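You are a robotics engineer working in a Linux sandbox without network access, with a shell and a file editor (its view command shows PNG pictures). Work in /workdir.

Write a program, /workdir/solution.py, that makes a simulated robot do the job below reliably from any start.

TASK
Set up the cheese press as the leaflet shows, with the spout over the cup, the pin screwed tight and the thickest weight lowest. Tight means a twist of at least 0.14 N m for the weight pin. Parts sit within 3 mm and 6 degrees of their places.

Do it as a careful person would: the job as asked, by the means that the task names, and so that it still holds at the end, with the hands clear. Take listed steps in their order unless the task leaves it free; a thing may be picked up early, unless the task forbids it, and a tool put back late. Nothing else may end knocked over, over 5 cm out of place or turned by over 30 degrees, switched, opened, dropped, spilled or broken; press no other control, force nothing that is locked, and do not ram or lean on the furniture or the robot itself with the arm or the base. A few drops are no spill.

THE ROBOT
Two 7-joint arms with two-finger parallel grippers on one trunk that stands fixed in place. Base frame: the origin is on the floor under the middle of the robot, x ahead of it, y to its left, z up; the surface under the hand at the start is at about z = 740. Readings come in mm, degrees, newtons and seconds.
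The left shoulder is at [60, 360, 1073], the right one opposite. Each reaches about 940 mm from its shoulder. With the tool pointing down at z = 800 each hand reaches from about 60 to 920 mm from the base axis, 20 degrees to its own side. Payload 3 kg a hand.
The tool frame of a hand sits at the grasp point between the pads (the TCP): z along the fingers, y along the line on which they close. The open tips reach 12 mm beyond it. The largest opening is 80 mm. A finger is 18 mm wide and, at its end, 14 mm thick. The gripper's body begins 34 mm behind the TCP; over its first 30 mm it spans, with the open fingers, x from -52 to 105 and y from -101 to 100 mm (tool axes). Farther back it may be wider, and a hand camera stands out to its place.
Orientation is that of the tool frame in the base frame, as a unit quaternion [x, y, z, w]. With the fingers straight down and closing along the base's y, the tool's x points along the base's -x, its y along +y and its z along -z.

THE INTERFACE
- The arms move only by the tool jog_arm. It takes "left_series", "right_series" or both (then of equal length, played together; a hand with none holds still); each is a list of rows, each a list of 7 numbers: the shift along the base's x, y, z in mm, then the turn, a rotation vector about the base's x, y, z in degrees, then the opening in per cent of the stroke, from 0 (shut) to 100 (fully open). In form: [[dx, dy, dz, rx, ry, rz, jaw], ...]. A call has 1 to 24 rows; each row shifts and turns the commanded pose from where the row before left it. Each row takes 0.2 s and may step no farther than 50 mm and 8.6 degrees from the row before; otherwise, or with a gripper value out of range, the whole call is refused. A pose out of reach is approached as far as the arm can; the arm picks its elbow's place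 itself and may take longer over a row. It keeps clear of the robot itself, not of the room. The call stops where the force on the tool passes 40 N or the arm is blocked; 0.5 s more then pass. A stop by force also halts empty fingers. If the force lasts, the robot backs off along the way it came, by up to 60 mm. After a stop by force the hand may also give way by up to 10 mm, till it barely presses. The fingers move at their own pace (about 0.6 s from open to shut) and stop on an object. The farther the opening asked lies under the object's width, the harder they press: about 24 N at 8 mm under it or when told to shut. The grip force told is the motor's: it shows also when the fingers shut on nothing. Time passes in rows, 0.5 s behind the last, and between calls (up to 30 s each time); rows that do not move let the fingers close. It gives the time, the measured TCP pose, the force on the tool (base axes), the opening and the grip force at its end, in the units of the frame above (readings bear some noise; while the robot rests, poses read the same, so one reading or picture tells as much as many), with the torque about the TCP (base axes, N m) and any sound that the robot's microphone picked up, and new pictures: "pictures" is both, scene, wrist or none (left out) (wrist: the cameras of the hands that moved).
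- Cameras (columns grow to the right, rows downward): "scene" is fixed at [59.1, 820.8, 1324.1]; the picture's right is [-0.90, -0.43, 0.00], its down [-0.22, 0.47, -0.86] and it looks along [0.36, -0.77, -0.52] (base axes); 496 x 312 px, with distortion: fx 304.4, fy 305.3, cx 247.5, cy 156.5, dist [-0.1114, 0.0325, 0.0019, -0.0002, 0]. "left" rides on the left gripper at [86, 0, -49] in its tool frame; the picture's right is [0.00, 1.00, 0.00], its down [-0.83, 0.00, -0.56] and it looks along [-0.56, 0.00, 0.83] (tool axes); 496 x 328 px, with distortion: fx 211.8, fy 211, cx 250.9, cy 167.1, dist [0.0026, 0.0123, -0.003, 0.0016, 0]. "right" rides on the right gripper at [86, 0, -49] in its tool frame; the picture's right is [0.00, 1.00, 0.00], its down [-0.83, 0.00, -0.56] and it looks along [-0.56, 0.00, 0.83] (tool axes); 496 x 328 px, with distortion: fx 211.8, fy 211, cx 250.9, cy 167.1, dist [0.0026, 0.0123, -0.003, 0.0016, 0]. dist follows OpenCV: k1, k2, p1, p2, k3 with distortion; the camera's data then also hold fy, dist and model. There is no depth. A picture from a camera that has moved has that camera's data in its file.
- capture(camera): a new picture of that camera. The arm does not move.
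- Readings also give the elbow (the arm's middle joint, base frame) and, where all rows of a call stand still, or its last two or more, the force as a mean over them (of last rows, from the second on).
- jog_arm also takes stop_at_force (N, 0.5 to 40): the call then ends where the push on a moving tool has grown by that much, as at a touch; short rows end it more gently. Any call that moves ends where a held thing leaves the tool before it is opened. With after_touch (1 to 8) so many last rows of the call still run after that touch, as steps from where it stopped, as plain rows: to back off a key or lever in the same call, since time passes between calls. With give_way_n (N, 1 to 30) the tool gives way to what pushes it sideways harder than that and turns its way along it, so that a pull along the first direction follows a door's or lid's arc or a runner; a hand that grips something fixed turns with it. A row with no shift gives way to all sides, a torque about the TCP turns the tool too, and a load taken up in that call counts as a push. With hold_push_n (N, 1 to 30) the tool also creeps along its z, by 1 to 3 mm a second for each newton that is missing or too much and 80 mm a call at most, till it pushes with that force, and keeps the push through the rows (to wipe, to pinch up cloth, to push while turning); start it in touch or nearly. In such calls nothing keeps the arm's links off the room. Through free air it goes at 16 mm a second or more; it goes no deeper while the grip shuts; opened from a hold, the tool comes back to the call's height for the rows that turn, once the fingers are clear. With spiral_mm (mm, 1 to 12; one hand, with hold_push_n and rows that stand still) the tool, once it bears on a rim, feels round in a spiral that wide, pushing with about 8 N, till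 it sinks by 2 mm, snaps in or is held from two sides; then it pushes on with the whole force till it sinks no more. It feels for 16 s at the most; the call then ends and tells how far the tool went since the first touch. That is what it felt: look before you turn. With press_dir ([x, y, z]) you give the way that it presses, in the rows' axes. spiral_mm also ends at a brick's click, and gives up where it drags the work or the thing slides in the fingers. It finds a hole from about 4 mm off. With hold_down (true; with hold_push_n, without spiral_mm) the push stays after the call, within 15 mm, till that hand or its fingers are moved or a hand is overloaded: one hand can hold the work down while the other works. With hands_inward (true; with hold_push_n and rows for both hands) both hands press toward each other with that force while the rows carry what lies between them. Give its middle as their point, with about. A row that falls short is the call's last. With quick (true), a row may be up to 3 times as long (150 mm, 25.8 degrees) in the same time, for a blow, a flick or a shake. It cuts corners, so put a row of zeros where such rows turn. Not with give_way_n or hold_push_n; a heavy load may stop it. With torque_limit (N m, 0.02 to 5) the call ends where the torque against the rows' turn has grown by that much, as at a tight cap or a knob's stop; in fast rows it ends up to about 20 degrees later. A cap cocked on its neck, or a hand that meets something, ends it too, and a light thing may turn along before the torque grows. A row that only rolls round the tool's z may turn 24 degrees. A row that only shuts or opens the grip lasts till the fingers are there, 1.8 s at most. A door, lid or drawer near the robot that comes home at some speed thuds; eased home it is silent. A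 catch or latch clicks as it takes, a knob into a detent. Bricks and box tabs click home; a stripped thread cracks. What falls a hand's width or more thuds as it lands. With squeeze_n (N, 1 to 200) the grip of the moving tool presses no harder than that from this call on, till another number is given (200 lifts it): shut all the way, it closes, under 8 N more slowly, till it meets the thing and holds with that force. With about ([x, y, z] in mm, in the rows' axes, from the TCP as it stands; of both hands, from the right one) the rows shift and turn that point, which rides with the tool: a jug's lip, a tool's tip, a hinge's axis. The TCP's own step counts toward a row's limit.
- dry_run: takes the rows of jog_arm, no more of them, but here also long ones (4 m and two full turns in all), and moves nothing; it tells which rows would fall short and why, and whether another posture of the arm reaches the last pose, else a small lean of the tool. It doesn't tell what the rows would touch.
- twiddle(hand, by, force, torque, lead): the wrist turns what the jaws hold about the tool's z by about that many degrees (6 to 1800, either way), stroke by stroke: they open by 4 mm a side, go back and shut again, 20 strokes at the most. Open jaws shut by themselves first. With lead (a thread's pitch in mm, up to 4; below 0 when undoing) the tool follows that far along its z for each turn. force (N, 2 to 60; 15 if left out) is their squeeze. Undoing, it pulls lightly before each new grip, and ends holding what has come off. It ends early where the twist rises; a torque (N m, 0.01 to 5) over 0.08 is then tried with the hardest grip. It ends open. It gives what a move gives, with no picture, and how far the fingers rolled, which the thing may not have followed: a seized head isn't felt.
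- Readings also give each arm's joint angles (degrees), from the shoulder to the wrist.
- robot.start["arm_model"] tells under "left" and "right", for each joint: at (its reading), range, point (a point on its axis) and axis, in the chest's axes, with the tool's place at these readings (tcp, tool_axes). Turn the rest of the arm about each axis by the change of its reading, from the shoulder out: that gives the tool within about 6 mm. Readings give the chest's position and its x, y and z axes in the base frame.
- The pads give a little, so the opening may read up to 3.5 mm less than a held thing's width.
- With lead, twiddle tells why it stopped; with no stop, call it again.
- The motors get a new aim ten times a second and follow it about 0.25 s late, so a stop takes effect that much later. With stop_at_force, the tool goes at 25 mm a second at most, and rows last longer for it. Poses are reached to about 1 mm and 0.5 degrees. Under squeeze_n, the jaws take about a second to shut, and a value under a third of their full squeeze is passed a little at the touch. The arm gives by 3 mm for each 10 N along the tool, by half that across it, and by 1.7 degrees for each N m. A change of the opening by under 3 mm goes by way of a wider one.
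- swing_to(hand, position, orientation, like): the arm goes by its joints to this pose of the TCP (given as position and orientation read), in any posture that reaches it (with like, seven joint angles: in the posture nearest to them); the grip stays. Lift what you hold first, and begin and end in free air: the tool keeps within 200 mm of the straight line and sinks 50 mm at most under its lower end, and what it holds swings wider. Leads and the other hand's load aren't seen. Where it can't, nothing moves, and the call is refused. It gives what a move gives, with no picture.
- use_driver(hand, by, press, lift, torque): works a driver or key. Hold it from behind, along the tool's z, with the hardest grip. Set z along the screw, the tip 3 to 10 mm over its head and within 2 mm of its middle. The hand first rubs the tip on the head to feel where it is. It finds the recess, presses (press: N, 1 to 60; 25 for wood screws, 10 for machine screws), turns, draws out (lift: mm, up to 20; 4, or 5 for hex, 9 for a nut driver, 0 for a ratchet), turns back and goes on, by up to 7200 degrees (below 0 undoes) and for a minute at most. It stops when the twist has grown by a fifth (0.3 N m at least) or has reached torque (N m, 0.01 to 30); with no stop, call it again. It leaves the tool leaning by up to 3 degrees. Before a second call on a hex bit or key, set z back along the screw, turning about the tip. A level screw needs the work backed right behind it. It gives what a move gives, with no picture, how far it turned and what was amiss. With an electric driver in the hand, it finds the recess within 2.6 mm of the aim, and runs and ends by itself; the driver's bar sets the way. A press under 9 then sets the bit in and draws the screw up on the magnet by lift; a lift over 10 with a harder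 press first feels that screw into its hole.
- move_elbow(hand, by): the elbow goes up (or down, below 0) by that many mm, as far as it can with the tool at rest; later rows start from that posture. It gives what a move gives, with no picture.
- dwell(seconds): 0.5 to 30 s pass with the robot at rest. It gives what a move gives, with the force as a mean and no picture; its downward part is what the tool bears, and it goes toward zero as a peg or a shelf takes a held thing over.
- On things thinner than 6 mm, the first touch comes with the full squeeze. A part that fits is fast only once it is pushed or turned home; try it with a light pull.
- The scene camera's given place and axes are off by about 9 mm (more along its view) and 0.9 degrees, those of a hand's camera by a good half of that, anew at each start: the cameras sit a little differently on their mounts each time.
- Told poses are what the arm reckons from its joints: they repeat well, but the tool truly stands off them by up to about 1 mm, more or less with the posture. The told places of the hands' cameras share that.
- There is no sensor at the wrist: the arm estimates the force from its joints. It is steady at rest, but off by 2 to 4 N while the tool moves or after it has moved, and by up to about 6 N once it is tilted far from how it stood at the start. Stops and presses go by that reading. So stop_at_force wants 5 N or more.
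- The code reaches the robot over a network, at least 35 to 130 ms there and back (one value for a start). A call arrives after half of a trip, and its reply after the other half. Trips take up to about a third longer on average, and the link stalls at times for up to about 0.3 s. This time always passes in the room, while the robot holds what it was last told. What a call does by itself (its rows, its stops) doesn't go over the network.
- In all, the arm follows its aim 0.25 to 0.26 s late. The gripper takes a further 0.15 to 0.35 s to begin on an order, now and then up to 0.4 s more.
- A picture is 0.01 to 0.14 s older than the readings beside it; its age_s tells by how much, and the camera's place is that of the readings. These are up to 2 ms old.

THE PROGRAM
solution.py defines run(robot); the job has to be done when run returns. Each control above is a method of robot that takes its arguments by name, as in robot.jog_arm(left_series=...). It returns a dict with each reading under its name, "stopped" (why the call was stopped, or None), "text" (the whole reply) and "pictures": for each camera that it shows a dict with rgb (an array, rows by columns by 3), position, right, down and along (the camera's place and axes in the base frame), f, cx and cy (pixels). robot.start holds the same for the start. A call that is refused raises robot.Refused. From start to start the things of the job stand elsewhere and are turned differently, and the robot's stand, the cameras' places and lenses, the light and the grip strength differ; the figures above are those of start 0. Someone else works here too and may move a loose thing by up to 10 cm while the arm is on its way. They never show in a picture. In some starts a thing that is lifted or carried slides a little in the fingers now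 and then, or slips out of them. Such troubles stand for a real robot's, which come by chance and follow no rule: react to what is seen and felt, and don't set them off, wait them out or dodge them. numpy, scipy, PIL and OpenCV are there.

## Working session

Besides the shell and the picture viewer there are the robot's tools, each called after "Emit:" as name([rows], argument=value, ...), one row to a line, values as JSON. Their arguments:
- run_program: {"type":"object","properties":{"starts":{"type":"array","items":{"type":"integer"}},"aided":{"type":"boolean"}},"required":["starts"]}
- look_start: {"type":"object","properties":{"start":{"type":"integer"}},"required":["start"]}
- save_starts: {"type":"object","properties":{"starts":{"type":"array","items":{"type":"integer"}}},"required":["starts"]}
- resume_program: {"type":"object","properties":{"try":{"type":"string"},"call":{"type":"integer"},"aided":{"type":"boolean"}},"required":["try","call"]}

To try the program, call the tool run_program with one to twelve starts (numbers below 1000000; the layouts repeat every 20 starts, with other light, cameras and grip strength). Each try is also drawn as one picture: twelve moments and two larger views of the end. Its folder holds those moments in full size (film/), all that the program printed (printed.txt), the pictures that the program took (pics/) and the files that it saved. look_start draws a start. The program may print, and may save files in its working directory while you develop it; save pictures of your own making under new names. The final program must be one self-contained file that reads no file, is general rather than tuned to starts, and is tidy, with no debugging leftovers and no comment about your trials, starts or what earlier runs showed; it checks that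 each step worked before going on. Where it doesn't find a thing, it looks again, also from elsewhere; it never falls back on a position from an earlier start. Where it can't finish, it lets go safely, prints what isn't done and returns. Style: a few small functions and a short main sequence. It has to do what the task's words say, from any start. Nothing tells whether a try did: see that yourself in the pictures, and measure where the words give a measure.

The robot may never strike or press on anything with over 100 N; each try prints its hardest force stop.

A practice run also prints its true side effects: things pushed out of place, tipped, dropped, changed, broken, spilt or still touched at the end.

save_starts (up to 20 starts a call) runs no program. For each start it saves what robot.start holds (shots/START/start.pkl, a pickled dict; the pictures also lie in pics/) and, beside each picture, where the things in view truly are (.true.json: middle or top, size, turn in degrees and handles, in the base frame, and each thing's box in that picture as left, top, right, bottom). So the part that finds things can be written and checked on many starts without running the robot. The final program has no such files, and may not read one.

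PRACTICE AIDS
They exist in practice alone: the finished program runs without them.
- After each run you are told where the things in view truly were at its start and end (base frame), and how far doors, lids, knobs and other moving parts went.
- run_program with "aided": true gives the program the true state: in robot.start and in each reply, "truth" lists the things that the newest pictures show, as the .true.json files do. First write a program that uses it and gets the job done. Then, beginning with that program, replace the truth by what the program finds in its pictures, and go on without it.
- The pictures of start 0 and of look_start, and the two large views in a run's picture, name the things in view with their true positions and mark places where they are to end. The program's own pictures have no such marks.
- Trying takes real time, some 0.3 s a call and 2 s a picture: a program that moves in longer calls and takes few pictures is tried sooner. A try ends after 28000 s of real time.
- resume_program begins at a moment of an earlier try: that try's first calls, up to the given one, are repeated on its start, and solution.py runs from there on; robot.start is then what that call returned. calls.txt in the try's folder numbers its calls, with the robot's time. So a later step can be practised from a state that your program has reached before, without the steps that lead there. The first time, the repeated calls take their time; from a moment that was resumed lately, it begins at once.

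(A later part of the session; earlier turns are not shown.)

```bash
cd /workdir && cat src/e_plan.py src/f_bench.py
```

```text
# ---------------------------------------------------------------- choosing grips and ways

MARGINS = (2, 4, 6, 9, 13, 20)
CRAMP = np.array([np.inf, 12, 5, 2.5, 1, .4, 0])        # the cost of keeping only so many of the margins
SPINS = np.arange(0, 360, 5)
TURNS = np.array([turn(z=spin) for spin in SPINS])
PITCHES = (0, 10, -10, 20, -20, 30, -30, 42, -42, 65, -65)
LOOK = 85.                                              # how far over its goal the hand takes its first look


class Heights:
    """The height of some things over each square mm of the table, widened by each of the margins."""

    def __init__(self, things):
        top = np.full((1400, 1900), TABLE, 'f4')
        for thing in things:
            points = moved(thing.pose, thing.shape.skin)
            np.maximum.at(top.ravel(), self.cells(points), points[:, 2].astype('f4'))
        self.layers = []
        for width in range(1, MARGINS[-1] + 1):
            top = cv2.dilate(top, cv2.getStructuringElement(cv2.MORPH_CROSS if width % 3 != 2 else cv2.MORPH_RECT, (3, 3)))
            if width in MARGINS:
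                self.layers.append(top.ravel())

    @staticmethod
    def cells(points):
        return np.clip(points[..., :2] + [150.5, 950.5], 0, [1399, 1899]).astype(int) @ [1900, 1]

    def at(self, points, layer=0):
        return self.layers[layer][self.cells(points)]

    def rise(self, points, layers=slice(None)):
        """How far each set of points has to rise to be clear, for each margin."""
        cells = self.cells(points)
        return np.array([(layer[cells] - points[..., 2]).max(-1) for layer in self.layers[layers]])

    def headroom(self, arm, tools, held):
        """How far tool poses have to rise for travel, with the points that are held in the tool frame."""
        points = np.hstack([arm.bulk(tools), moved(tools, held)])
        return np.maximum(self.rise(points, slice(-1, None))[0] + 16, TABLE + 95 - points[..., 2].min(1))


def grips(part, pitches=PITCHES):
    """Tool poses in a part's frame, in families that differ by a turn about its axis, the straightest first."""
    radius, height, width, _ = part.pinch
    for pitch in pitches:
        steep = abs(pitch) > 40
        if part.topples or not steep:
            back = -np.sign(pitch) * max(0, 16.5 - width / 2) * steep
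            tips = 12 * np.cos(np.radians(pitch)) + 9 * np.sin(np.radians(abs(pitch)))
            for flip in (0, 180)[:1 + bool(radius)]:
                yield pitch, TURNS @ shift(0, radius, height + tips - 12) @ turn(z=flip) @ shift(back) @ turn(y=-pitch) @ DOWN


def strain(arm, part, pose, tools, heights):
    """How awkward it is to hold a part at a pose with each tool pose: inf if out of reach or blocked."""
    direction, _, roll = arm.bearing(tools)
    cost = (tilt(tools @ DOWN) / 16) ** 2 + (roll / 110) ** 2 + (12 * tools[:, 2, 1]) ** 2 / 4
    cost[(tools[:, 1, 3] * arm.sign < -260) | (tools[:, 2, 2] > -.3)] = np.inf
    spare = arm.reach(tools)
    cost[spare < 0] = np.inf
    live = np.isfinite(cost)
    if live.any():
        tools, tips = tools[live], finger_points(part.pinch[3])
        body = (heights.rise(arm.bulk(tools)) < -2).sum(0)
        jaws = (heights.rise(moved(tools, tips)) < 1).sum(0)
        held = moved(inverse(tools) @ pose, part.shape.sparse[::3])
        held = np.hstack([held, np.broadcast_to(tips[::5], (len(tools), *tips[::5].shape))])
        spare = np.minimum(spare[live], arm.reach(raised(tools, np.maximum(heights.headroom(arm, tools, held), LOOK))))
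        cost[live] += CRAMP[body] + CRAMP[jaws] / 2 + np.where(spare < 0, np.inf, 4 * np.exp(-spare / 8))
    return cost


def clear_of(part, family):
    """Which grips of a family keep the hand off the part itself."""
    rest = Thing(part.name, part.shape)
    rest.pose = shift(500, 0, TABLE + 200)
    tools = rest.pose @ family
    points = moved(tools, np.vstack([HAND, finger_points(part.pinch[3])]))
    return Heights([rest]).rise(points, slice(1))[0] < 1


def best_grip(arms, part, start, goal, heights, pitches=PITCHES):
    """The cost, the arm and the grip that take a part best from one pose to another."""
    paired = (SPINS[:, None] - SPINS) % (part.period or 5) == 0
    best = np.inf, None, None
    for pitch, family in grips(part, pitches):
        if tilt(start) < 45 and (pitch / 16) ** 2 > best[0]:
            break
        for arm in arms:
            taking = strain(arm, part, start, start @ family, heights) + (arm.sign * start[1, 3] < 0)
            if np.isfinite(taking).any():
                giving = strain(arm, part, goal, goal @ family, heights)
                costs = taking + np.where(paired, giving, np.inf).min(1)
                if costs.min() < best[0]:
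                    costs[~clear_of(part, family)] = np.inf
                if costs.min() < best[0]:
                    best = costs.min(), arm, family[costs.argmin()]
    return best


def best_way(arm, goal, heights):
    """Poses that take the hand and its load over the things to the goal."""
    best, way, held = np.inf, None, arm.held_points()
    for bend in (0, 60, -60, 130, 220):
        poses = arm.route(goal, bend)
        least = poses[:, 2, 3] + np.maximum(heights.headroom(arm, poses, held), 0)
        steps = np.abs(np.subtract.outer(*[np.arange(len(poses))] * 2))
        poses[:, 2, 3] = (least - 15 * np.maximum(steps - 2, 0)).max(1)
        cost = poses[:, 2, 3].max() + abs(bend) / 2 + 1000 * (arm.reach(poses) < 0).sum()
        if cost < best:
            best, way = cost, poses
        if best < max(arm.pose[2, 3], goal[2, 3], way[0, 2, 3], way[-1, 2, 3]) + 30:
            break
    return way


# ---------------------------------------------------------------- moving and looking at the table

SURVEY = [(330, 470, 0), (340, 170, 25), (720, 170, 0), (760, 480, -30)]       # x, y to the arm's side, roll
HIGH = 1070.            # the hand passes over everything here


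class Bench:
    """The robot with what it knows of the table."""

    def __init__(self, robot):
        self.robot, self.kit = robot, Kit()
        self.arms = [Arm(robot, 'right'), Arm(robot, 'left')]
        self.press = [self.kit.base]        # the parts that are in place

    def heights(self, *but):
        return Heights(self.kit.known(*but))

    def holder(self):
        """The arm that holds something, if one does."""
        return next((arm for arm in self.arms if arm.load), None)

    def others(self, thing):
        """The things on the table that may hide this one."""
        return self.kit.known(thing, *[arm.load for arm in self.arms])

    # -- moving

    def travel(self, arm, goal):
        """Takes the hand to the goal, or as near over it as is roomy; the other hand makes way first."""
        for other in self.arms:
            if other is not arm and other.sign * other.pose[1, 3] < 480:
                self.park(other)
        self.go(arm, goal)

    def park(self, arm):
        self.go(arm, shift(400, 540 * arm.sign, 1130) @ DOWN)

    def go(self, arm, goal):
        way = best_way(arm, goal, self.heights(arm.load))
        if apart(arm.pose, way[0]) > 3:
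            arm.expect_free(arm.follow(way[0], pace=20))
        arm.expect_free(arm.follow(*way[1:]))
        if apart(arm.pose, way[-1]) > 8 or angle_between(arm.pose, way[-1]) > 4:
            raise Trouble('the arm fell short of its goal')

    def approach(self, arm, thing, aim, hover):
        """Comes down to so far over aim(), refitting the thing on the way; tells whether the aim has held."""
        planned, views = aim(), []
        self.travel(arm, raised(planned, hover + 45))
        while True:
            views = views[-1:] + [arm.look()]
            if not self.confirm(thing, views):
                self.find_again(thing, views[-1:])
                return False
            if len(views) == 1 and not self.undisturbed(views, thing):
                return False
            if apart(aim(), planned) > 8 or angle_between(aim(), planned) > 6:
                return False
            above = (arm.pose - aim())[2, 3] - hover
            if above < 10:
                return True
            arm.creep(raised(aim(), hover if above < 80 else hover + 45))

    def view_from(self, arm, point, roll, z=HIGH):
        """A picture of the point in a list, which is empty if the hand can't get there."""
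        tool = arm.vantage(np.array(point, float), roll, z)
        if tool is None:
            return []
        self.travel(arm, tool)
        return [arm.look()]

    def views_of(self, pose, rolls=(-40, 30, 100)):
        """Pictures of a place from several sides, by the nearest free hand."""
        arm = max((arm for arm in self.arms if not arm.load), key=lambda arm: arm.sign * pose[1, 3])
        arm.opening = 80.
        return [view for roll in rolls for view in self.view_from(arm, (*pose[:2, 3], TABLE + 30), roll)]

    def overview(self, twist=0):
        return [view for arm in self.arms[::-1] if not arm.load for x, y, roll in SURVEY
                for view in self.view_from(arm, (x, arm.sign * y, TABLE), roll + twist)]

    # -- finding

    def put(self, thing, pose):
        """Notes where a thing is; the base takes along what is built on it."""
        if thing is self.kit.base:
            for part in self.press[1:]:
                part.pose = pose @ inverse(thing.pose) @ part.pose
        thing.pose, thing.sure = pose, True

    def confirm(self, thing, views):
        """Refits a thing; tells whether the newest picture allows for it being about where it was."""
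        if thing in self.kit.boards:
            return True
        others = self.others(thing)
        if thing in self.press:
            pose = fit(thing, thing.pose, views, [4, 4, 1.5, .2, .2, 2 if thing.period else .01], others)
        else:
            pose = settle(thing, thing.pose, views, others)
        share, size = agreement(thing, pose, views[-1:], others)
        if size > 120 and share < FOUND:
            return False
        if agreement(thing, pose, views, others)[1] > 120:
            self.put(thing, pose)
        return True

    def undisturbed(self, views, but):
        """Tells whether the loose things in view have stayed; notes the new places of those that haven't."""
        stayed = True
        for thing in self.others(but):
            if thing.pinch and thing not in self.press:
                before, others = thing.pose, self.others(thing)
                share, size = agreement(thing, before, views, others)
                if size > 150 and share < .3 and self.search(thing, views, near=True):
                    stayed &= apart(before, thing.pose) < 10
        return stayed

    def free_places(self, thing, near, step):
        """Points where a thing may rest: anywhere near its last place, or else on the open table and the boards."""
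        places = np.stack(np.meshgrid(np.arange(*AREA[:2], step), np.arange(*AREA[2:], step), TABLE), -1).reshape(-1, 3)
        boards = [board for board in self.kit.boards if board.pose is not None]
        if near:
            places = places[length((places - thing.pose[:3, 3])[:, :2]) < 240]
            under = boards if thing is self.kit.base else self.others(thing)
        elif thing.name == 'board':
            return places[np.all([length(places - board.pose[:3, 3]) > 280 for board in boards] + [places[:, 0] > 0], 0)]
        else:
            places, under = places[self.heights(thing, *boards).at(places, 3) <= TABLE], boards
        places[:, 2] = Heights(under).at(places)
        return places

    def search(self, thing, views, near=False, likely=()):
        """Looks for a thing in pictures, at the likely poses too; tells whether it was found."""
        others = [other for other in self.others(thing) if thing is not self.kit.base or other not in self.press]
        places = functools.partial(self.free_places, thing, near)
        scored = [guess for lying in (False, True)[:1 + thing.topples] for guess in guesses(thing, views, places, lying)]
        poses = [pose for pose, score in scored if score >= .6 * max(score for _, score in scored)]
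        poses += [end_for_end(thing, pose) for pose in poses if tilt(pose) > 45]
        best, found = FOUND, None
        for pose in [*likely, *poses]:
            pose = settle(thing, pose, views, others, 12)
            share = agreement(thing, pose, views, others)[0]
            if share > best and all(apart(pose, other.pose) > 10 for other in others if other.name == thing.name):
                best, found = share, pose
        thing.sure = found is not None
        if thing.sure:
            self.put(thing, found)
        return thing.sure

    def find_again(self, thing, views=(), likely=()):
        """Looks for a thing in the pictures at hand, then round its last place, then all over the table."""
        if thing.pose is not None:
            likely = [thing.pose, *likely]
            if views and thing not in self.press[1:] and self.search(thing, views, True, likely):
                return
            if self.search(thing, self.views_of(thing.pose), True, likely):
                return
        if not self.search(thing, self.overview(twist=45)):
            raise Trouble(f'the {thing.name} was not found')

    def calibrate(self, arm):
        """Learns the camera's place on the hand from pictures of the base, taken from all round."""
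        base = self.kit.base
        for _ in range(3):
            centre = base.pose[:3, 3] + [0, 0, 50]
            views = [view for roll in (-75, 5, 85, 165) for view in self.view_from(arm, centre, roll, 1040)]
            start = shift(*base.pose[:2, 3], TABLE) @ turn(z=heading(base.pose))
            pose = fit(base, start, views, [10, 10, 1, .05, .05, 5], reaches=(12, 12, 8, 6, 4, 3, 2, 1.5, 1.5), calibrate=True)
            if len(views) > 2 and min(agreement(base, pose, [view])[0] for view in views) > .55:
                self.put(base, pose)
                return views
            arm.mount = np.eye(4)
            self.find_again(base)
        raise Trouble('the cameras could not be calibrated')

    def survey(self):
        """Calibrates the cameras and finds the things; what is missed is looked for again in its turn."""
        kit = self.kit
        for arm in self.arms:
            arm.follow(raised(arm.pose, max(0, HIGH - arm.pose[2, 3])))
        views = self.overview()
        if not self.search(kit.base, views):
            self.find_again(kit.base)
        views += [view for arm in self.arms for view in self.calibrate(arm)][::2]
        for view in views:
            view.mask_fingers()
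        self.search_rest(views)
        if not all(thing.sure for thing in kit.things if thing not in kit.holders):
            self.search_rest(views + self.overview(twist=45))

    def search_rest(self, views):
        kit = self.kit
        for thing in kit.things:
            if not thing.sure and thing not in kit.holders and self.search(thing, views):
                if thing in kit.posts and tilt(thing.pose) < 10:
                    kit.holders[kit.posts.index(thing)].pose = levelled(thing.pose)
```

```bash
cd /workdir && cat src/g_job.py dev/hooks.py dev/replay.py dev/tune.py dev/lib.py dev/t7.py dev/t_plan.py dev/truthkit.py dev/shots.py
```

```text
# ---------------------------------------------------------------- the job

TWIST = .3              # N m to which the pin is screwed
AWKWARD = 14            # a grip that costs more is worth changing on the way


class Step(typing.NamedTuple):
    """A part, the thing that it is set by, and its seat there."""
    part: Thing
    support: Thing
    seat: np.ndarray
    entry: float = 0        # how far over its seat it begins to enter
    slide: float = 0        # how far over its seat the hand has to let it go

    def goal(self):
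        return self.support.pose @ self.seat @ shift(z=self.slide)

    def met(self):
        off = inverse(self.support.pose @ self.seat) @ self.part.pose
        spin = wrapped(heading(off), self.part.period or 1)
        return length(off[:2, 3]) < 2.6 and -10 < off[2, 3] < 4 and tilt(off) < 4.5 and abs(spin) < 4.5


def leaflet_steps(kit):
    thick, medium, thin = kit.weights
    return [Step(kit.cup, kit.base, shift(CUP_RING, 0, 3.5), 4),
            *[Step(post, kit.base, shift(x, y, 28), 22) for post, (x, y) in zip(kit.posts, SOCKETS)],
            Step(kit.tray, kit.base, shift(z=50), 4),
            Step(kit.mould, kit.tray, shift(z=3.5), 10),
            Step(kit.follower, kit.mould, shift(z=55), 25),
            Step(kit.pusher, kit.follower, shift(z=10), 24),
            Step(kit.plate, kit.base, shift(z=159), 41),
            Step(kit.pin, kit.plate, shift(z=40), 6),
            Step(thick, kit.plate, shift(z=14), 77, slide=16),
            Step(medium, kit.plate, shift(z=44), 47),
            Step(thin, kit.plate, shift(z=62), 29)]


def spare_steps(bench, part):
    """Steps that set a part down where there is room for it, those near the press first."""
    kit, heights = bench.kit, bench.heights(part)
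    if part in kit.posts:
        steps = [Step(part, holder, shift(), 20) for holder in kit.holders if holder.pose is not None
                 and heights.at(holder.pose[:3, 3]) < holder.pose[2, 3] + 30]
    else:
        steps = [Step(part, board, shift(x, y, BOARD) @ turn(z=spin)) for board in kit.boards if board.sure
                 for x in (-90, 0, 90) for y in (-90, 0, 90) for spin in range(0, part.period or 1, 90)]
        steps = [step for step in steps if heights.rise(moved(step.goal(), part.shape.sparse))[-2] < 1]
    return sorted(steps, key=lambda step: apart(step.goal(), kit.base.pose))


def plan(bench, step):
    """The step to take now, with its arm and grip: the step itself, or a stop on the way to change the grip."""
    part, heights = step.part, bench.heights(step.part)
    cost, arm, grip = best_grip(bench.arms, part, part.pose, step.goal(), heights)
    for stop in spare_steps(bench, part) if cost > AWKWARD else ():
        if best_grip(bench.arms, part, stop.goal(), step.goal(), heights)[0] < AWKWARD - 4:
            first = best_grip(bench.arms, part, part.pose, stop.goal(), heights)
            if first[0] < cost - 4:
                return stop, *first[1:]
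    if arm is None:
        raise Trouble(f'the {part.name} is out of reach')
    return step, arm, grip


def pick(bench, step):
    """Takes up a step's part; gives the step for which it is held."""
    part = step.part
    for _ in range(4):
        now, arm, grip = plan(bench, step)
        if part is bench.kit.plate and now is step:       # in the hand it will hide the press
            bench.confirm(step.support, bench.view_from(arm, step.goal()[:3, 3] - [0, 0, 100], 30))
        arm.opening = part.pinch[3]
        if bench.approach(arm, part, lambda: part.pose @ grip, 35):
            arm.creep(part.pose @ grip)
            arm.take(part)
            return now
    raise Trouble(f'the {part.name} does not stay where it is seen')


def best_spin(bench, arm, step):
    """The turn about its own axis in which the held part is set down best, or None."""
    part = step.part
    spins = TURNS[SPINS % (part.period or 5) == 0]
    costs = strain(arm, part, step.goal(), step.goal() @ spins @ inverse(arm.grasp), bench.heights(part))
    return spins[costs.argmin()] if np.isfinite(costs).any() else None


def place(bench, arm, step):
    """Sets the held part into its seat, lets go and measures where it stands."""
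    def aim():
        return step.goal() @ spin @ inverse(arm.grasp)

    for _ in range(4):
        spin = best_spin(bench, arm, step)
        if spin is None:
            raise Trouble(f'the {step.part.name} cannot be set down from this grip')
        if bench.approach(arm, step.support, aim, step.entry - step.slide + 8):
            arm.insert(aim(), step.entry - step.slide)
            arm.let_go(step.slide)
            views = [arm.look()]
            step.part.sure = bench.confirm(step.part, views)
            bench.confirm(step.support, views)
            return
    raise Trouble(f'the seat of the {step.part.name} does not stay where it is seen')


def grip_pin(bench):
    """Puts the open fingers round the pin on the plate, straight from above."""
    pin, plate = bench.kit.pin, bench.kit.plate
    seat = shift(z=(inverse(plate.pose) @ pin.pose)[2, 3])
    _, arm, grip = best_grip(bench.arms, pin, plate.pose @ seat, plate.pose @ seat, bench.heights(pin), pitches=[0])
    if arm is None:
        raise Trouble('the pin is out of reach')
    arm.opening = pin.pinch[3]
    if not bench.approach(arm, plate, lambda: plate.pose @ seat @ grip, 35):
        raise Trouble('the plate has moved')
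    arm.creep(plate.pose @ seat @ grip)
    return arm


def tighten(bench):
    """Screws the pin home, and turns back the plate, which twists the posts as it takes up the torque."""
    pin, plate = bench.kit.pin, bench.kit.plate
    arm, straight = grip_pin(bench), plate.pose
    for _ in range(4):
        reply = arm.read(bench.robot.twiddle(hand=arm.side, by=1800, force=20, torque=TWIST, lead=1.25))
        if 'torque asked' in reply['text']:
            break
    else:
        raise Trouble('the pin does not get tight')
    arm.creep(raised(arm.pose, 45))
    views = [arm.look()]
    bench.confirm(plate, views)
    pin.pose = plate.pose @ shift(z=33)
    if not bench.confirm(pin, views) or apart(pin.pose, plate.pose @ shift(z=33)) > 3.5:
        raise Trouble('the pin is not screwed home')
    pin.pose = plate.pose @ shift(z=33)


def carry_out(bench, step):
    """Brings a part to its seat from wherever it is."""
    part = step.part
    if not part.sure:
        bench.find_again(part, likely=[step.support.pose @ step.seat])
    while bench.holder() or not step.met():
        now = step if bench.holder() else pick(bench, step)
        place(bench, bench.holder(), now)
        if not part.sure or now is step and not step.met():
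            raise Trouble(f'the {part.name} does not sit in its place')
    if part is bench.kit.pin:
        tighten(bench)
    bench.press.append(part)


def set_aside(bench):
    """Puts down whatever a hand still holds."""
    arm = bench.holder()
    if arm:
        step = next((step for step in spare_steps(bench, arm.load) if best_spin(bench, arm, step) is not None), None)
        if step is None:
            raise Trouble(f'there is no room for the {arm.load.name}')
        place(bench, arm, step)


def persist(bench, step):
    """Tries a step a few times, backing off after each trouble."""
    for tries_left in range(5, -1, -1):
        try:
            if tries_left == 2:
                set_aside(bench)
            return carry_out(bench, step)
        except (Trouble, bench.robot.Refused) as trouble:
            print(f'{step.part.name}: {trouble}')
            for arm in bench.arms:
                arm.back_off(bench.heights(arm.load))
    raise Trouble(f'the {step.part.name} could not be put in place')


def run(robot):
    bench = Bench(robot)
    steps = leaflet_steps(bench.kit)
    try:
        bench.survey()
        for step in steps:
            persist(bench, step)
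        print('The press is set up.')
    except (Trouble, robot.Refused) as trouble:
        print(f'Stopped: {trouble}. Not done:', ', '.join(step.part.name for step in steps if step.part not in bench.press))
    try:
        set_aside(bench)
        for arm in bench.arms:
            bench.park(arm)
    except (Trouble, robot.Refused) as trouble:
        print('The hands could not be cleared:', trouble)


# ---------------------------------------------------------------- dev hooks
import pickle,time,os
np.set_printoptions(precision=1,suppress=True,linewidth=200)
NAMES={'base':'press base','tray':'drip tray','mould':'filled cheese mould','follower':'mould follower','pusher':'pusher block','plate':'press plate','pin':'weight pin','cup':'whey cup','post':'guide post','thick weight':'thick weight','medium weight':'medium weight','thin weight':'thin weight','board':'parts board','leaflet':'leaflet'}
class D: t0=time.time(); calls=0; truth=None; log=None; shots=[]; bench=None; simt=0; spent=0
def log(*a):
    if D.log is None: D.log=open('log.txt','w')
    print(f'[{D.calls} {D.simt:.0f}s {time.time()-D.t0:.0f}r]',*a,file=D.log,flush=True)
def show(p): return 'None' if p is None else f"{p[:3,3]} h{heading(p):.1f} t{tilt(p):.1f}"
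def vs_truth(t):
    c=[x for x in D.truth or [] if x['name']==NAMES.get(t.name)]
    if not c or t.pose is None: return ''
    m=moved(t.pose,t.shape.middle[None])[0]; x=min(c,key=lambda x:length((m-x['centre'])[:2]))
    return f"err={m-x['centre']} tilt {x['tilt']}"+(f" yaw {wrapped(heading(t.pose)-90-x['yaw'],t.period):.1f}" if t.period else '')
class Spy:
    def __init__(s,r): s._r=r; s.start=r.start; s.Refused=r.Refused
    def __getattr__(s,name):
        f=getattr(s._r,name)
        def g(**k):
            t=time.time(); r=f(**k); D.spent+=time.time()-t; D.calls+=1; D.simt=r.get('time',D.simt)
            if name=='capture':
                tr=r.get('truth'); D.truth=tr['things'] if isinstance(tr,dict) else tr; D.pic=r['pictures'][k['camera']]
            side=k.get('hand') or ('left' if 'left_series' in k else 'right')
            if name!='capture' and (r.get('stopped') or name!='jog_arm' or 'spiral_mm' in k or 'torque_limit' in k or 'sound' in r['text'].lower()):
                log('  ',name,{a:b for a,b in k.items() if 'series' not in a},'STOP',r.get('stopped'),r[side+'_position'],'F',r[side+'_force'],'T',r[side+'_torque'],'gap',r[side+'_finger_gap'],' | '.join(l for l in r['text'].split('\n') if not l.startswith(('left_','right_','time','chest')))[:400])
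            D.last=r
            return r
        return g
def wrap(owner,name,after,before=None):
    f=owner[name] if isinstance(owner,dict) else getattr(owner,name)
    def g(*a,**k):
        b=before(*a,**k) if before else None
        r=f(*a,**k); after(r,b,*a,**k); return r
    if isinstance(owner,dict): owner[name]=g
    else: setattr(owner,name,g)
def state(b): return dict(things=[(t.pose,t.sure) for t in b.kit.things],press=[b.kit.things.index(t) for t in b.press],mounts=[a.mount for a in b.arms],openings=[a.opening for a in b.arms])
def _look(v,g0,arm):
    b=D.bench; D.shots.append(dict(call=D.calls,side=arm.side,pose=arm.pose,gap=arm.gap,pic=D.pic,truth=D.truth,state=state(b),load=b.kit.things.index(arm.load) if arm.load else None,grasp0=g0))
    if arm.load:
        d=arm.grasp@inverse(g0); v.mask_fingers(); sh=agreement(arm.load,arm.load.pose,[v]); v.mask(arm.load.shape.faces,arm.load.pose)
        log(f'  #{len(D.shots)-1} inhand',arm.load.name,'d',d[:3,3],rotvec(d),'%.2f %d'%sh,vs_truth(arm.load))
wrap(Arm,'look',_look,lambda arm:arm.grasp)
wrap(Bench,'confirm',lambda r,p,b,t,vs:log(f'  #{len(D.shots)-1} confirm',t.name,r,show(t.pose),'d',(t.pose-p)[:3,3],'%.2f %d'%agreement(t,t.pose,vs[-1:],b.others(t)),vs_truth(t)),lambda b,t,vs:t.pose)
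wrap(Bench,'search',lambda r,p,b,t,vs,*a,**k:log('  search',t.name,len(vs),r,show(t.pose),'%.2f %d'%agreement(t,t.pose,vs,b.others(t)) if r else '',vs_truth(t)))
wrap(Bench,'calibrate',lambda r,p,b,arm:log('calibrated',arm.side,len(r),arm.mount[:3,3],rotvec(arm.mount).round(2).tolist(),show(b.kit.base.pose)))
wrap(Bench,'approach',lambda r,p,b,arm,t,aim,h:r or log('  approach again'))
wrap(Arm,'take',lambda r,p,arm,part:log('  took',part.name,arm.gap))
wrap(Arm,'insert',lambda r,p,arm,goal,e:log('  inserted off',(arm.pose-goal)[:3,3],'F',D.last[arm.side+'_force']))
wrap(globals(),'plan',lambda r,p,b,s:log(' plan',s.part.name,'direct' if r[0] is s else 'VIA '+show(r[0].goal()),r[1].side,'pitch %.0f'%tilt(r[2]@DOWN)))
def _placed(r,p,b,arm,s):
    off=inverse(s.support.pose@s.seat)@s.part.pose; log(' placed',s.part.name,show(off),s.met())
wrap(globals(),'place',_placed)
def _persist(b,s):
    log('STEP',s.part.name,f'(robot calls took {D.spent:.0f}r)'); pickle.dump(dict(state(b),start={k:v for k,v in b.robot.start.items() if k!='pictures'}),open(f'state_{D.calls}.pkl','wb'))
wrap(globals(),'persist',lambda *a:None,_persist)
_print=print
def print(*a,**k):
    _print(*a,**k)
    if 'file' not in k: log('PRINT',*a)
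_init=Bench.__init__
def _bench(self,robot): D.bench=self; _init(self,robot)
Bench.__init__=_bench
_run=run
RESUME=None
def run(robot):
    spy=Spy(robot)
    if RESUME:
        st=pickle.load(open(RESUME,'rb')); spy.start={**st['start'],**robot.start}; D.calls=int(RESUME.split('_')[-1][:-4])
        def survey(b):
            for t,(p,s) in zip(b.kit.things,st['things']): t.pose,t.sure=p,s
            b.press=[b.kit.things[i] for i in st['press']]
            for a,m,o in zip(b.arms,st['mounts'],st['openings']): a.mount,a.opening=m,o
        Bench.survey=survey
        P=persist
        globals()['persist']=lambda b,s:None if s.part in b.press else P(b,s)
    try: _run(spy)
    finally:
        log('END',f'(robot calls took {D.spent:.0f}r)'); pickle.dump(D.shots,open('shots.pkl','wb'))
exec(open('/workdir/dev/shots.py').read())
def shots_of(run): return pickle.load(open(f'/workdir/runs/{run}/shots.pkl','rb'))
def scene(shots,i,mounts=None):
    """bench, view for shot i with the state just after the picture"""
    s=shots[i]; B=Bench.__new__(Bench); B.kit=kit=Kit(); st=s['state']
    for t,(p,u) in zip(kit.things,st['things']): t.pose,t.sure=p,u
    B.press=[kit.things[k] for k in st['press']]
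    a=FakeArm(); a.mount=(mounts or st['mounts'])[s['side']=='left']; a.pose=s['pose']; a.gap=s['gap']; a.load=kit.things[s['load']] if s['load'] is not None else None; a.side=s['side']; B.arms=[a]
    v=View(a,s['pic']); v.name=f"#{i}{s['side'][0]}"; v.truth=s['truth']; return B,v
def zoom(v,items,point,half=45,sc=5,others=(),plain=False):
    c=v.project(np.array([point],float))[0]; im=overlay(v,[] if plain else items,others,sc=sc,mask=False)
    H,W=im.shape[:2]; x,y=int(W-(c[0]+.5)*sc),int(H-(c[1]+.5)*sc); h=half*sc
    im=np.pad(im,((2*h,2*h),(2*h,2*h),(0,0)))[y+h:y+3*h,x+h:x+3*h].copy(); cv2.putText(im,v.name,(3,12),0,.45,(255,255,0)); return im
exec(open('/workdir/dev/replay.py').read())
def group(S,ids,pick,mounts=None):
    """(views, pose, others, slack) for shots that show the thing at one pose"""
    vs=[]
    for i in ids:
        B,v=scene(S,i,mounts); t=pick(B.kit); l=B.arms[0].load
        if l is t:
            h=Thing('f',Shape(fingers(v.gap-1))); h.pose=np.eye(4); vs.append(v.from_tool()); pose=inverse(v.tool)@t.pose; others=[h]
        else:
            if l: v.mask(l.shape.faces,l.pose)
            vs.append(v); pose=t.pose; others=[o for o in B.kit.known(t,l) if o.name not in('board','leaflet')]
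    return [vs,pose,others,(3,3,2,2,2,3) if l is t else (3,3,2,.3,.3,3)]
def cost(t,G):
    c=0;n=0
    for vs,pose,others,_ in G:
      for v in vs:
        m,s=v.outline(t,pose,others)
        if not len(m): continue
        px,nr,sz,ok=v.edges_near(m,s,pose,2); e=((v.project(m,pose)-px)*nr).sum(1)
        c+=(sz*np.where(ok,e**2/(e**2+.7**2),1)).sum(); n+=sz.sum()
    return c/n
def refit(t,G,reaches=(2,1.5)): return [[vs,fit(t,p,vs,sl,o,reaches=reaches),o,sl] for vs,p,o,sl in G]
def tune(name,build,x,G,steps=(1,.5,.25),fixed=()):
    x=dict(x); t=Thing(name,build(**x)); G=refit(t,G,(8,6,4,3,2,1.5)); best=c0=cost(t,G)
    for st in steps:
        for k in x:
            if k in fixed: continue
            for sg in(1,-1):
                for n in range(4):
                    y=dict(x); y[k]=round(y[k]+sg*st,2); u=Thing(name,build(**y)); G2=refit(u,G,(3,2)); c=cost(u,G2)
                    if c<best-2e-4: best,x,t,G=c,y,u,G2
                    else: break
                if n: break
    print(name,round(c0,3),round(best,3),x,[show(g[1]) for g in G],flush=True); return t,G
def draw(t,G,name='v',which=None,sc=2):
    sheet([overlay(v,[(t,p)],o,sc=sc,mask=False) for vs,p,o,_ in G for v in vs[-1:]],2,name)
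import pickle,types,time,glob,json,sys,os
src=''.join(open(f).read() for f in sorted(glob.glob('/workdir/src/[a-z]_*.py')) if os.path.basename(f)[0]<=os.environ.get('UPTO','z'))
exec(compile(src,'/tmp/src_all.py','exec')); open('/tmp/src_all.py','w').write(src)
from PIL import Image
np.set_printoptions(precision=2,suppress=True,linewidth=200)
NOM=None
def nominal():
    s=pickle.load(open('/workdir/shots/0/start.pkl','rb')); p=s['pictures']['right']
    T=shift(*s['right_position']); T[:3,:3]=Rotation.from_quat(s['right_orientation']).as_matrix()
    C=shift(*p['position']); C[:3,:3]=np.transpose([p['right'],p['down'],p['along']]); return inverse(T)@C
NOM=nominal()
class FakeArm:
    def __init__(s,c=np.zeros(6)): s.mount=nudge(c); s.gap=80
def oldview(f,arm,gap=80):
    r=pickle.load(open(f,'rb')); p=list(r['pictures'].values())[0]
    C=shift(*p['position']); C[:3,:3]=np.transpose([p['right'],p['down'],p['along']])
    arm.pose=C@inverse(NOM); arm.gap=gap; v=View(arm,p); v.name=os.path.basename(f); v.truth=r.get('truth'); return v
def overlay(v,items,others=(),sc=2,mask=True,crop=None):
    im=cv2.resize(np.clip(v.image,0,255).astype('u1'),None,fx=sc,fy=sc,interpolation=cv2.INTER_CUBIC)
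    if mask:
        m=cv2.resize(v.open,None,fx=sc,fy=sc,interpolation=cv2.INTER_NEAREST); cs,_=cv2.findContours(m,cv2.RETR_LIST,cv2.CHAIN_APPROX_NONE); cv2.drawContours(im,cs,-1,(255,0,255),1)
    U=[]
    for t,pose in items:
        m,s=v.outline(t,pose,[o for o in others if o is not t])
        if not len(m): continue
        ok=v.edges_near(m,s,pose,1)[3]; u=v.project(m,pose); U.append(u)
        for a,k in zip(u,ok):
            x,y=((a+.5)*sc-.5).round().astype(int); im[y:y+2,x:x+2]=(0,255,0) if k else (255,0,0)
    if crop:
        c=(np.vstack(U).mean(0)*sc).astype(int) if U else np.array([100,100]); im=np.pad(im,((crop,crop),(crop,crop),(0,0)))[c[1]+crop//2:c[1]+crop//2+crop,c[0]+crop//2:c[0]+crop//2+crop]
    im=np.ascontiguousarray(im[::-1,::-1]); cv2.putText(im,getattr(v,'name',''),(3,12),0,.45,(255,255,0)); return im
def sheet(T,cols,name='v'):
    T=list(T)
    while len(T)%cols: T.append(T[0]*0)
    Image.fromarray(np.vstack([np.hstack(T[i:i+cols]) for i in range(0,len(T),cols)])).save(f'/workdir/pics/{name}.png')
def show(p): return f"{p[:3,3]} h{heading(p):.1f} t{tilt(p):.1f}"
exec(open('/workdir/dev/shots.py').read())
def compare(kit,truth):
    out=[]
    for t in kit.things:
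        c=[x for x in truth if x['name']==NAMES.get(t.name)]
        if not c: 
            if t.name!='holder': out.append(f'{t.name}: no truth')
            continue
        if t.pose is None: out.append(f'{t.name}: MISSING'); continue
        m=moved(t.pose,t.shape.middle[None])[0]; x=min(c,key=lambda x:length((m-x['centre'])[:2]))
        out.append(f"{t.name:14s} d={m-x['centre']} tilt {tilt(t.pose):.0f}/{x['tilt']} yaw {wrapped(heading(t.pose)-90-x['yaw'],t.period or 1e-3):.1f} "+getattr(t,'note',''))
    return out
if __name__=='__main__':
  for run in sys.argv[1:]:
    arms,V,truth=load(run); B=Bench.__new__(Bench); B.kit=kit=Kit(); b=kit.base
    t0=time.time(); B.search(b,V[:8]); print('base',time.time()-t0)
    TRUST=10
    for side,vs in (('left',V[8:13]),('right',V[13:18])):
        b.pose[2,3]=TABLE
        b.pose=fit(b,b.pose,vs,[10,10,1,.05,.05,5],reaches=(12,12,8,6,4,3,2,1.5,1.5),calibrate=True)
    TRUST=3
    for t in kit.things[1:]:
        if t not in kit.holders:
            t0=time.time(); ok=B.search(t,V); t.note=f'{time.time()-t0:.1f}s'+(' %.2f %d'%agreement(t,t.pose,V,kit.known(t)) if ok else '')
    print(run); print('\n'.join(compare(kit,truth)))
    sheet([overlay(v,[(t,t.pose) for t in kit.known()],kit.known(),sc=2) for v in V[:8]],2,'v'+run.split('start')[1])
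exec(open('/workdir/dev/lib.py').read()); exec(open('/workdir/dev/truthkit.py').read())
kit=Kit(); J=float(sys.argv[1])
for s in map(int,sys.argv[2:]):
    rng=np.random.default_rng(s)
    rb=types.SimpleNamespace(start=pickle.load(open(f'/workdir/shots/{s}/start.pkl','rb'))); arms=[Arm(rb,'left'),Arm(rb,'right')]
    truth_kit(s,kit); B=kit.base.pose
    if kit.leaflet.pose is None: kit.leaflet.pose=shift(moved(B,kit.base.shape.middle[None])[0,0]+200,B[1,3],740)@turn(z=5)
    socks=sorted(SOCKETS,key=lambda q:-apart(B@shift(*q),kit.posts[0].pose)); posts=sorted(kit.posts,key=lambda p:apart(p.pose,B))
    steps=[(kit.cup,shift(CUP_RING,0,3.5))]+[(p,shift(*q,28)) for p,q in zip(posts,socks)]+[(kit.tray,shift(z=50)),(kit.mould,shift(z=54)),(kit.follower,shift(z=109)),(kit.pusher,shift(z=119)),(kit.plate,shift(z=159)),(kit.pin,shift(z=199))]+[(w,shift(z=z)) for w,z in zip(kit.weights,(190,203,221))]
    t0=time.time(); out=[]
    for part,seat in steps:
        if part.pose is None: out.append(part.name+' unseen'); part.pose=B@seat; continue
        H=Heights(kit.known(part))
        if J and part.name!='post':
            for _ in range(50):
                a=rng.uniform(0,7); P=shift(J*np.cos(a),J*np.sin(a))@part.pose
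                if Heights(kit.known(part,*kit.boards)).at(moved(P,part.shape.sparse),3).max()<=740: P[2,3]=max(P[2,3],H.at(moved(P,part.shape.sparse)).max()); part.pose=P; break
        c,arm,g=best_grip(arms,part,part.pose,B@seat,H)
        out.append(f"{part.name[:5]} "+(f"{c:.1f}{arm.side[0]}/{tilt(g@DOWN):.0f}" if arm else f'NONE{part.pose[:2,3].round()}')); part.pose=B@seat
        if part is kit.pin: part.pose=B@shift(z=193)
    print(s,' '.join(out),round(time.time()-t0),flush=True)
NAMES={'base':'press base','tray':'drip tray','mould':'filled cheese mould','follower':'mould follower','pusher':'pusher block','plate':'press plate','pin':'weight pin','cup':'whey cup','post':'guide post','thick weight':'thick weight','medium weight':'medium weight','thin weight':'thin weight','board':'parts board','leaflet':'leaflet'}
def true_pose(thing,t):
    p=shift(*t['centre'])@turn(z=t['yaw']+90)
    if t['tilt']>45: p=p@turn(z=-90)@turn(x=90)
    m=thing.shape.middle.copy()
    if thing.name=='board': return shift(*t['centre'][:2],740)@turn(z=t['yaw']+90)
    return p@shift(*-m)
def layout(s):
    th={}
    for c in ['scene','left','right']:
        for t in json.load(open(f'/workdir/shots/{s}/pics/000_{c}.true.json'))['things']: th[(t['name'],tuple(t['centre']))]=t
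    return list(th.values())
def truth_kit(s,kit):
    th=layout(s)
    for t in kit.things: t.pose=None
    for t in kit.things:
        c=[x for x in th if x['name']==NAMES.get(t.name)]
        if c: t.pose=true_pose(t,c[0]); th.remove(c[0])
    for h,p in zip(kit.holders,kit.posts): h.pose=p.pose.copy()
    return kit
exec(open('/workdir/dev/lib.py').read()); exec(open('/workdir/dev/truthkit.py').read())
def load(run):
    shots=pickle.load(open(f'/workdir/runs/{run}/shots.pkl','rb')); arms={'left':FakeArm(),'right':FakeArm()}; V=[]; truth={}
    for i,s in enumerate(shots):
        a=arms[s['side']]; a.side=s['side']; a.pose=s['pose']; a.gap=s['gap']; v=View(a,s['pic']); v.name=f"{i}{s['side'][0]}"; v.tool=s['pose']; V.append(v)
        tr=s['truth']; tr=tr['things'] if isinstance(tr,dict) else tr
        for t in tr or []: truth[(t['name'],tuple(t['centre']))]=t
    return arms,V,list(truth.values())
```

View /workdir/pics/v2.png

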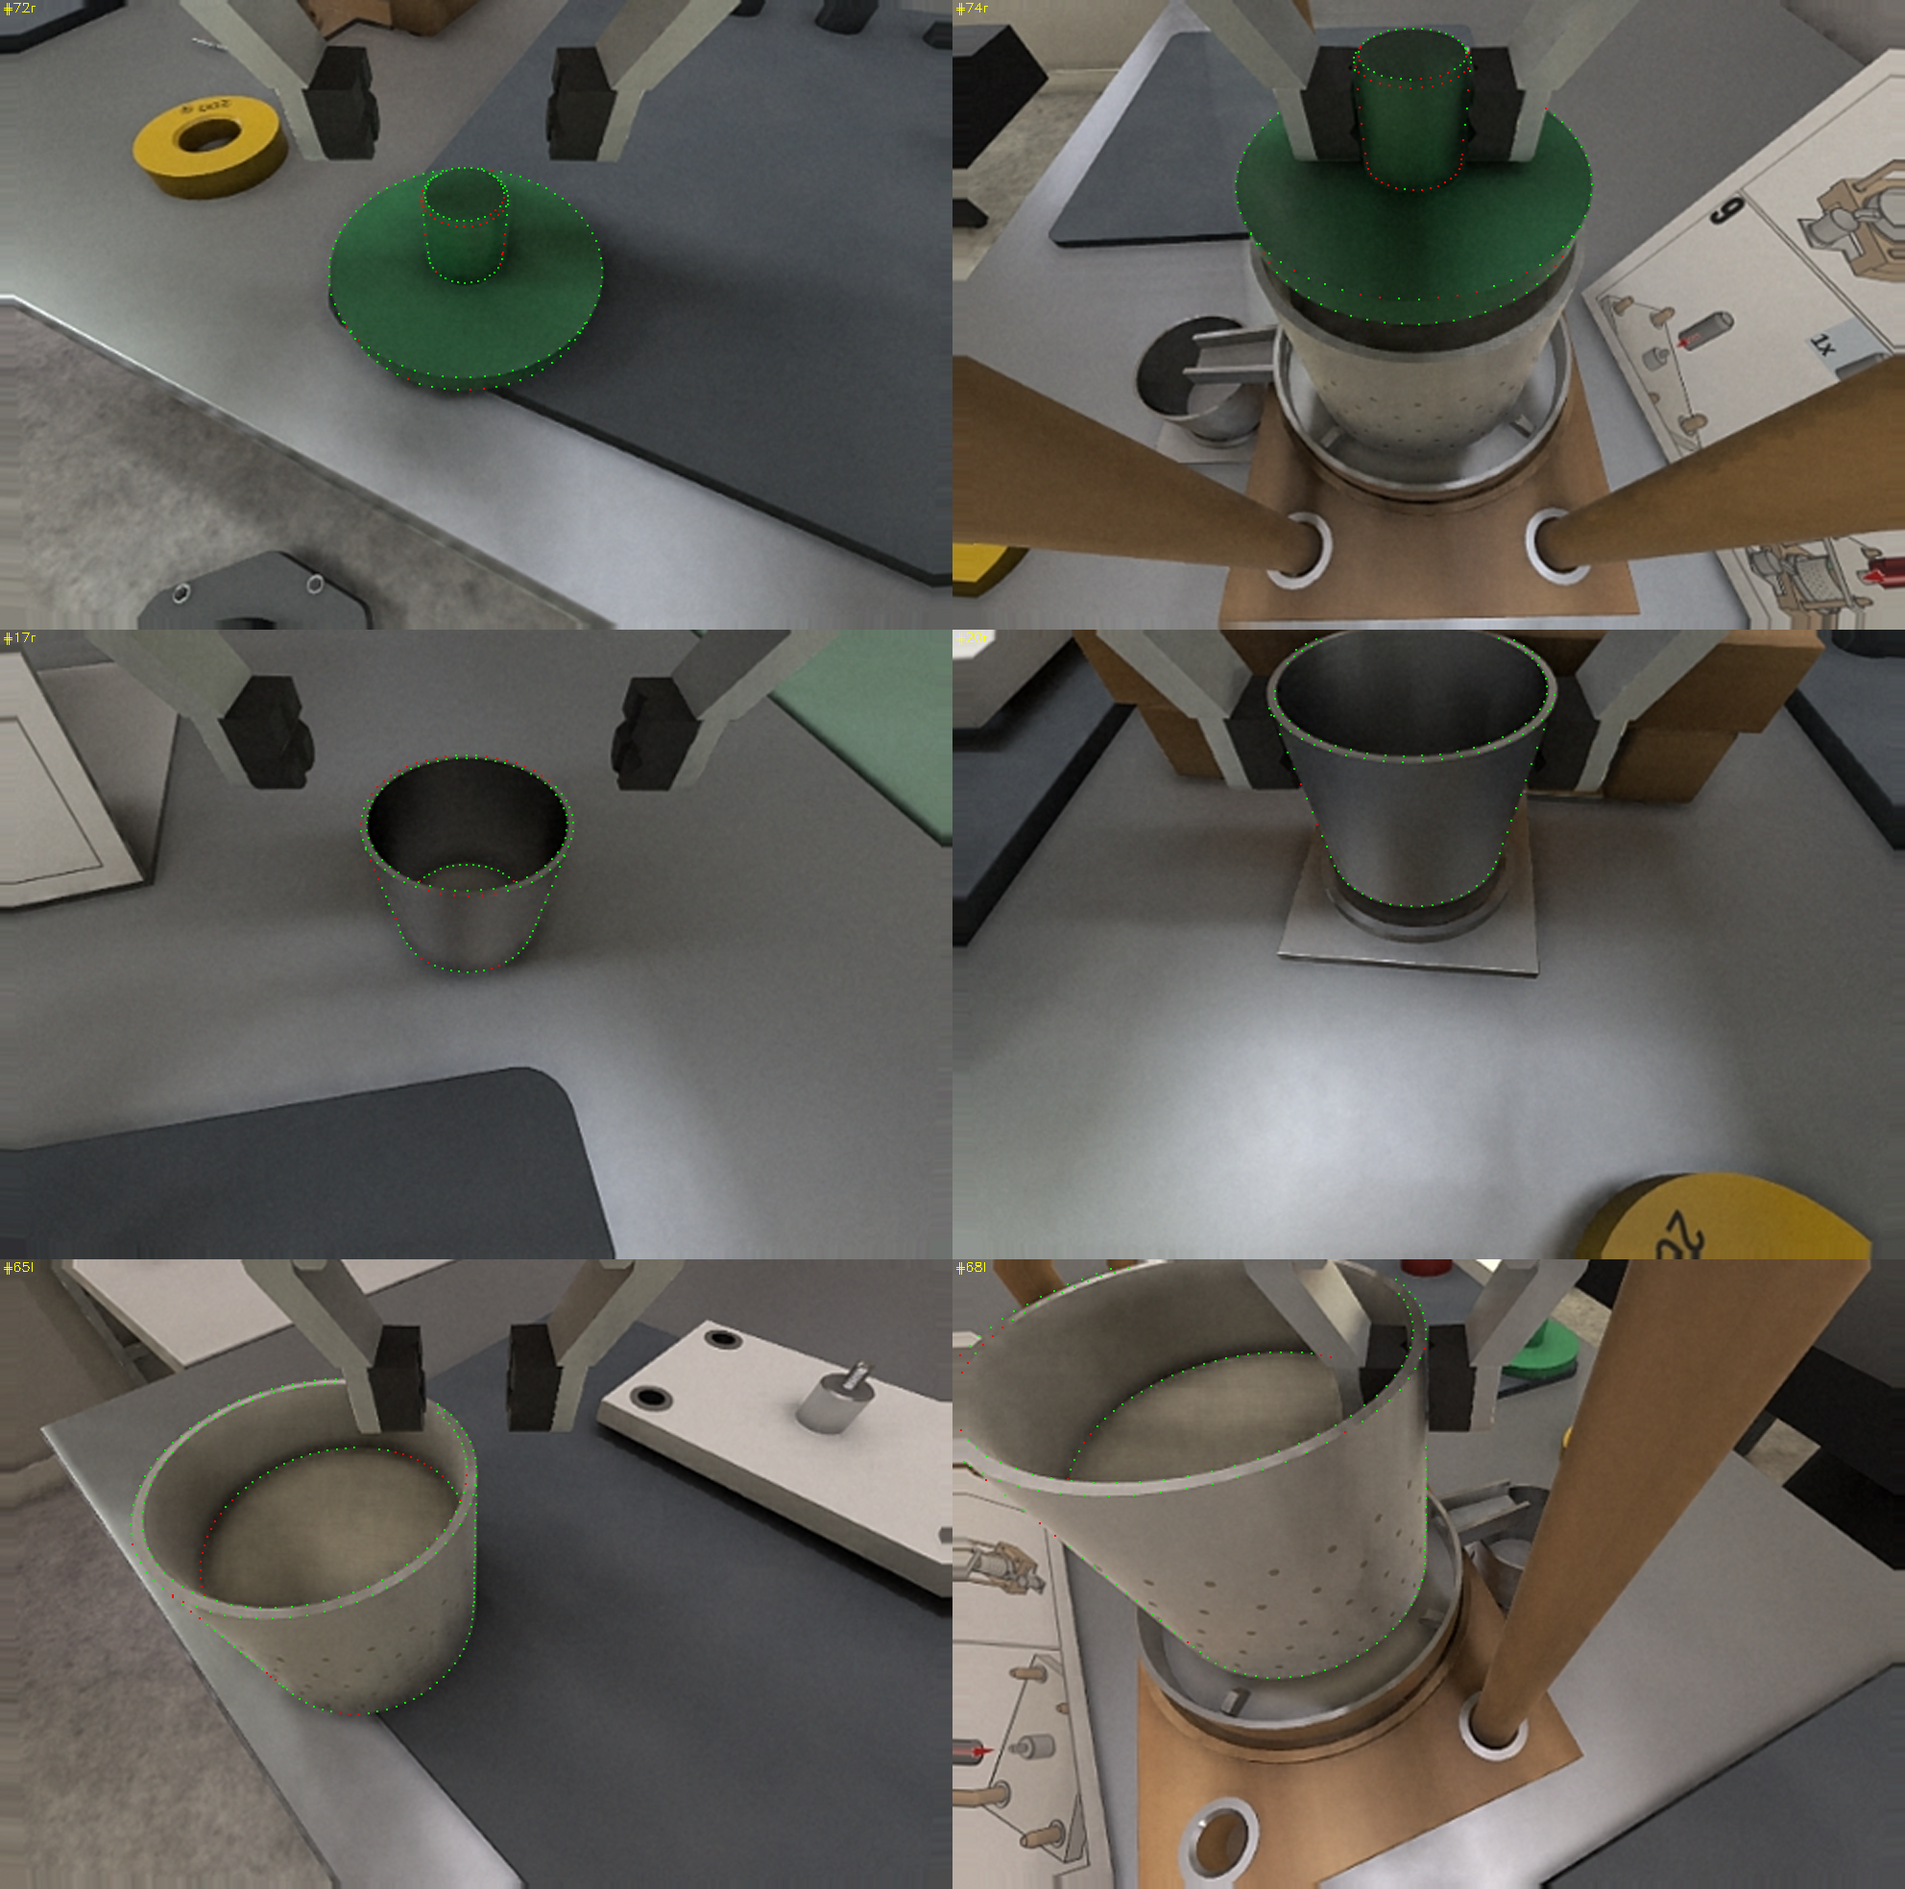

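```bash
cd /workdir && ls runs/ runs/013_start18 runs/013_start18/film | head -80; ls pics | head -80; nproc; free -g
```

```text
runs/:
002_start1
003_start17
004_start17
005_start4
006_start13
007_start18
008_start18
009_start18
010_start18
011_start18
012_start1
012_start8
013_start18

runs/013_start18:
calls.txt
film
film.png
log.txt
pics
printed.txt
shots.pkl
solution.py
state_125.pkl
state_154.pkl
state_193.pkl
state_222.pkl
state_251.pkl
state_284.pkl
state_312.pkl
state_359.pkl
state_389.pkl
state_42.pkl
state_431.pkl
state_471.pkl
state_494.pkl
state_74.pkl

runs/013_start18/film:
00_0s.png
01_27s.png
02_79s.png
03_135s.png
04_171s.png
05_223s.png
06_330s.png
07_413s.png
08_511s.png
09_631s.png
10_916s.png
11_1060s.png
sheet_scene0.png
sheet_scene1.png
v.png
v1.png
v2.png
v3.png
v8.png
w.png
2
               total        used        free      shared  buff/cache   available
Mem:               3           0           3           0           0           3
Swap:              0           0           0
```

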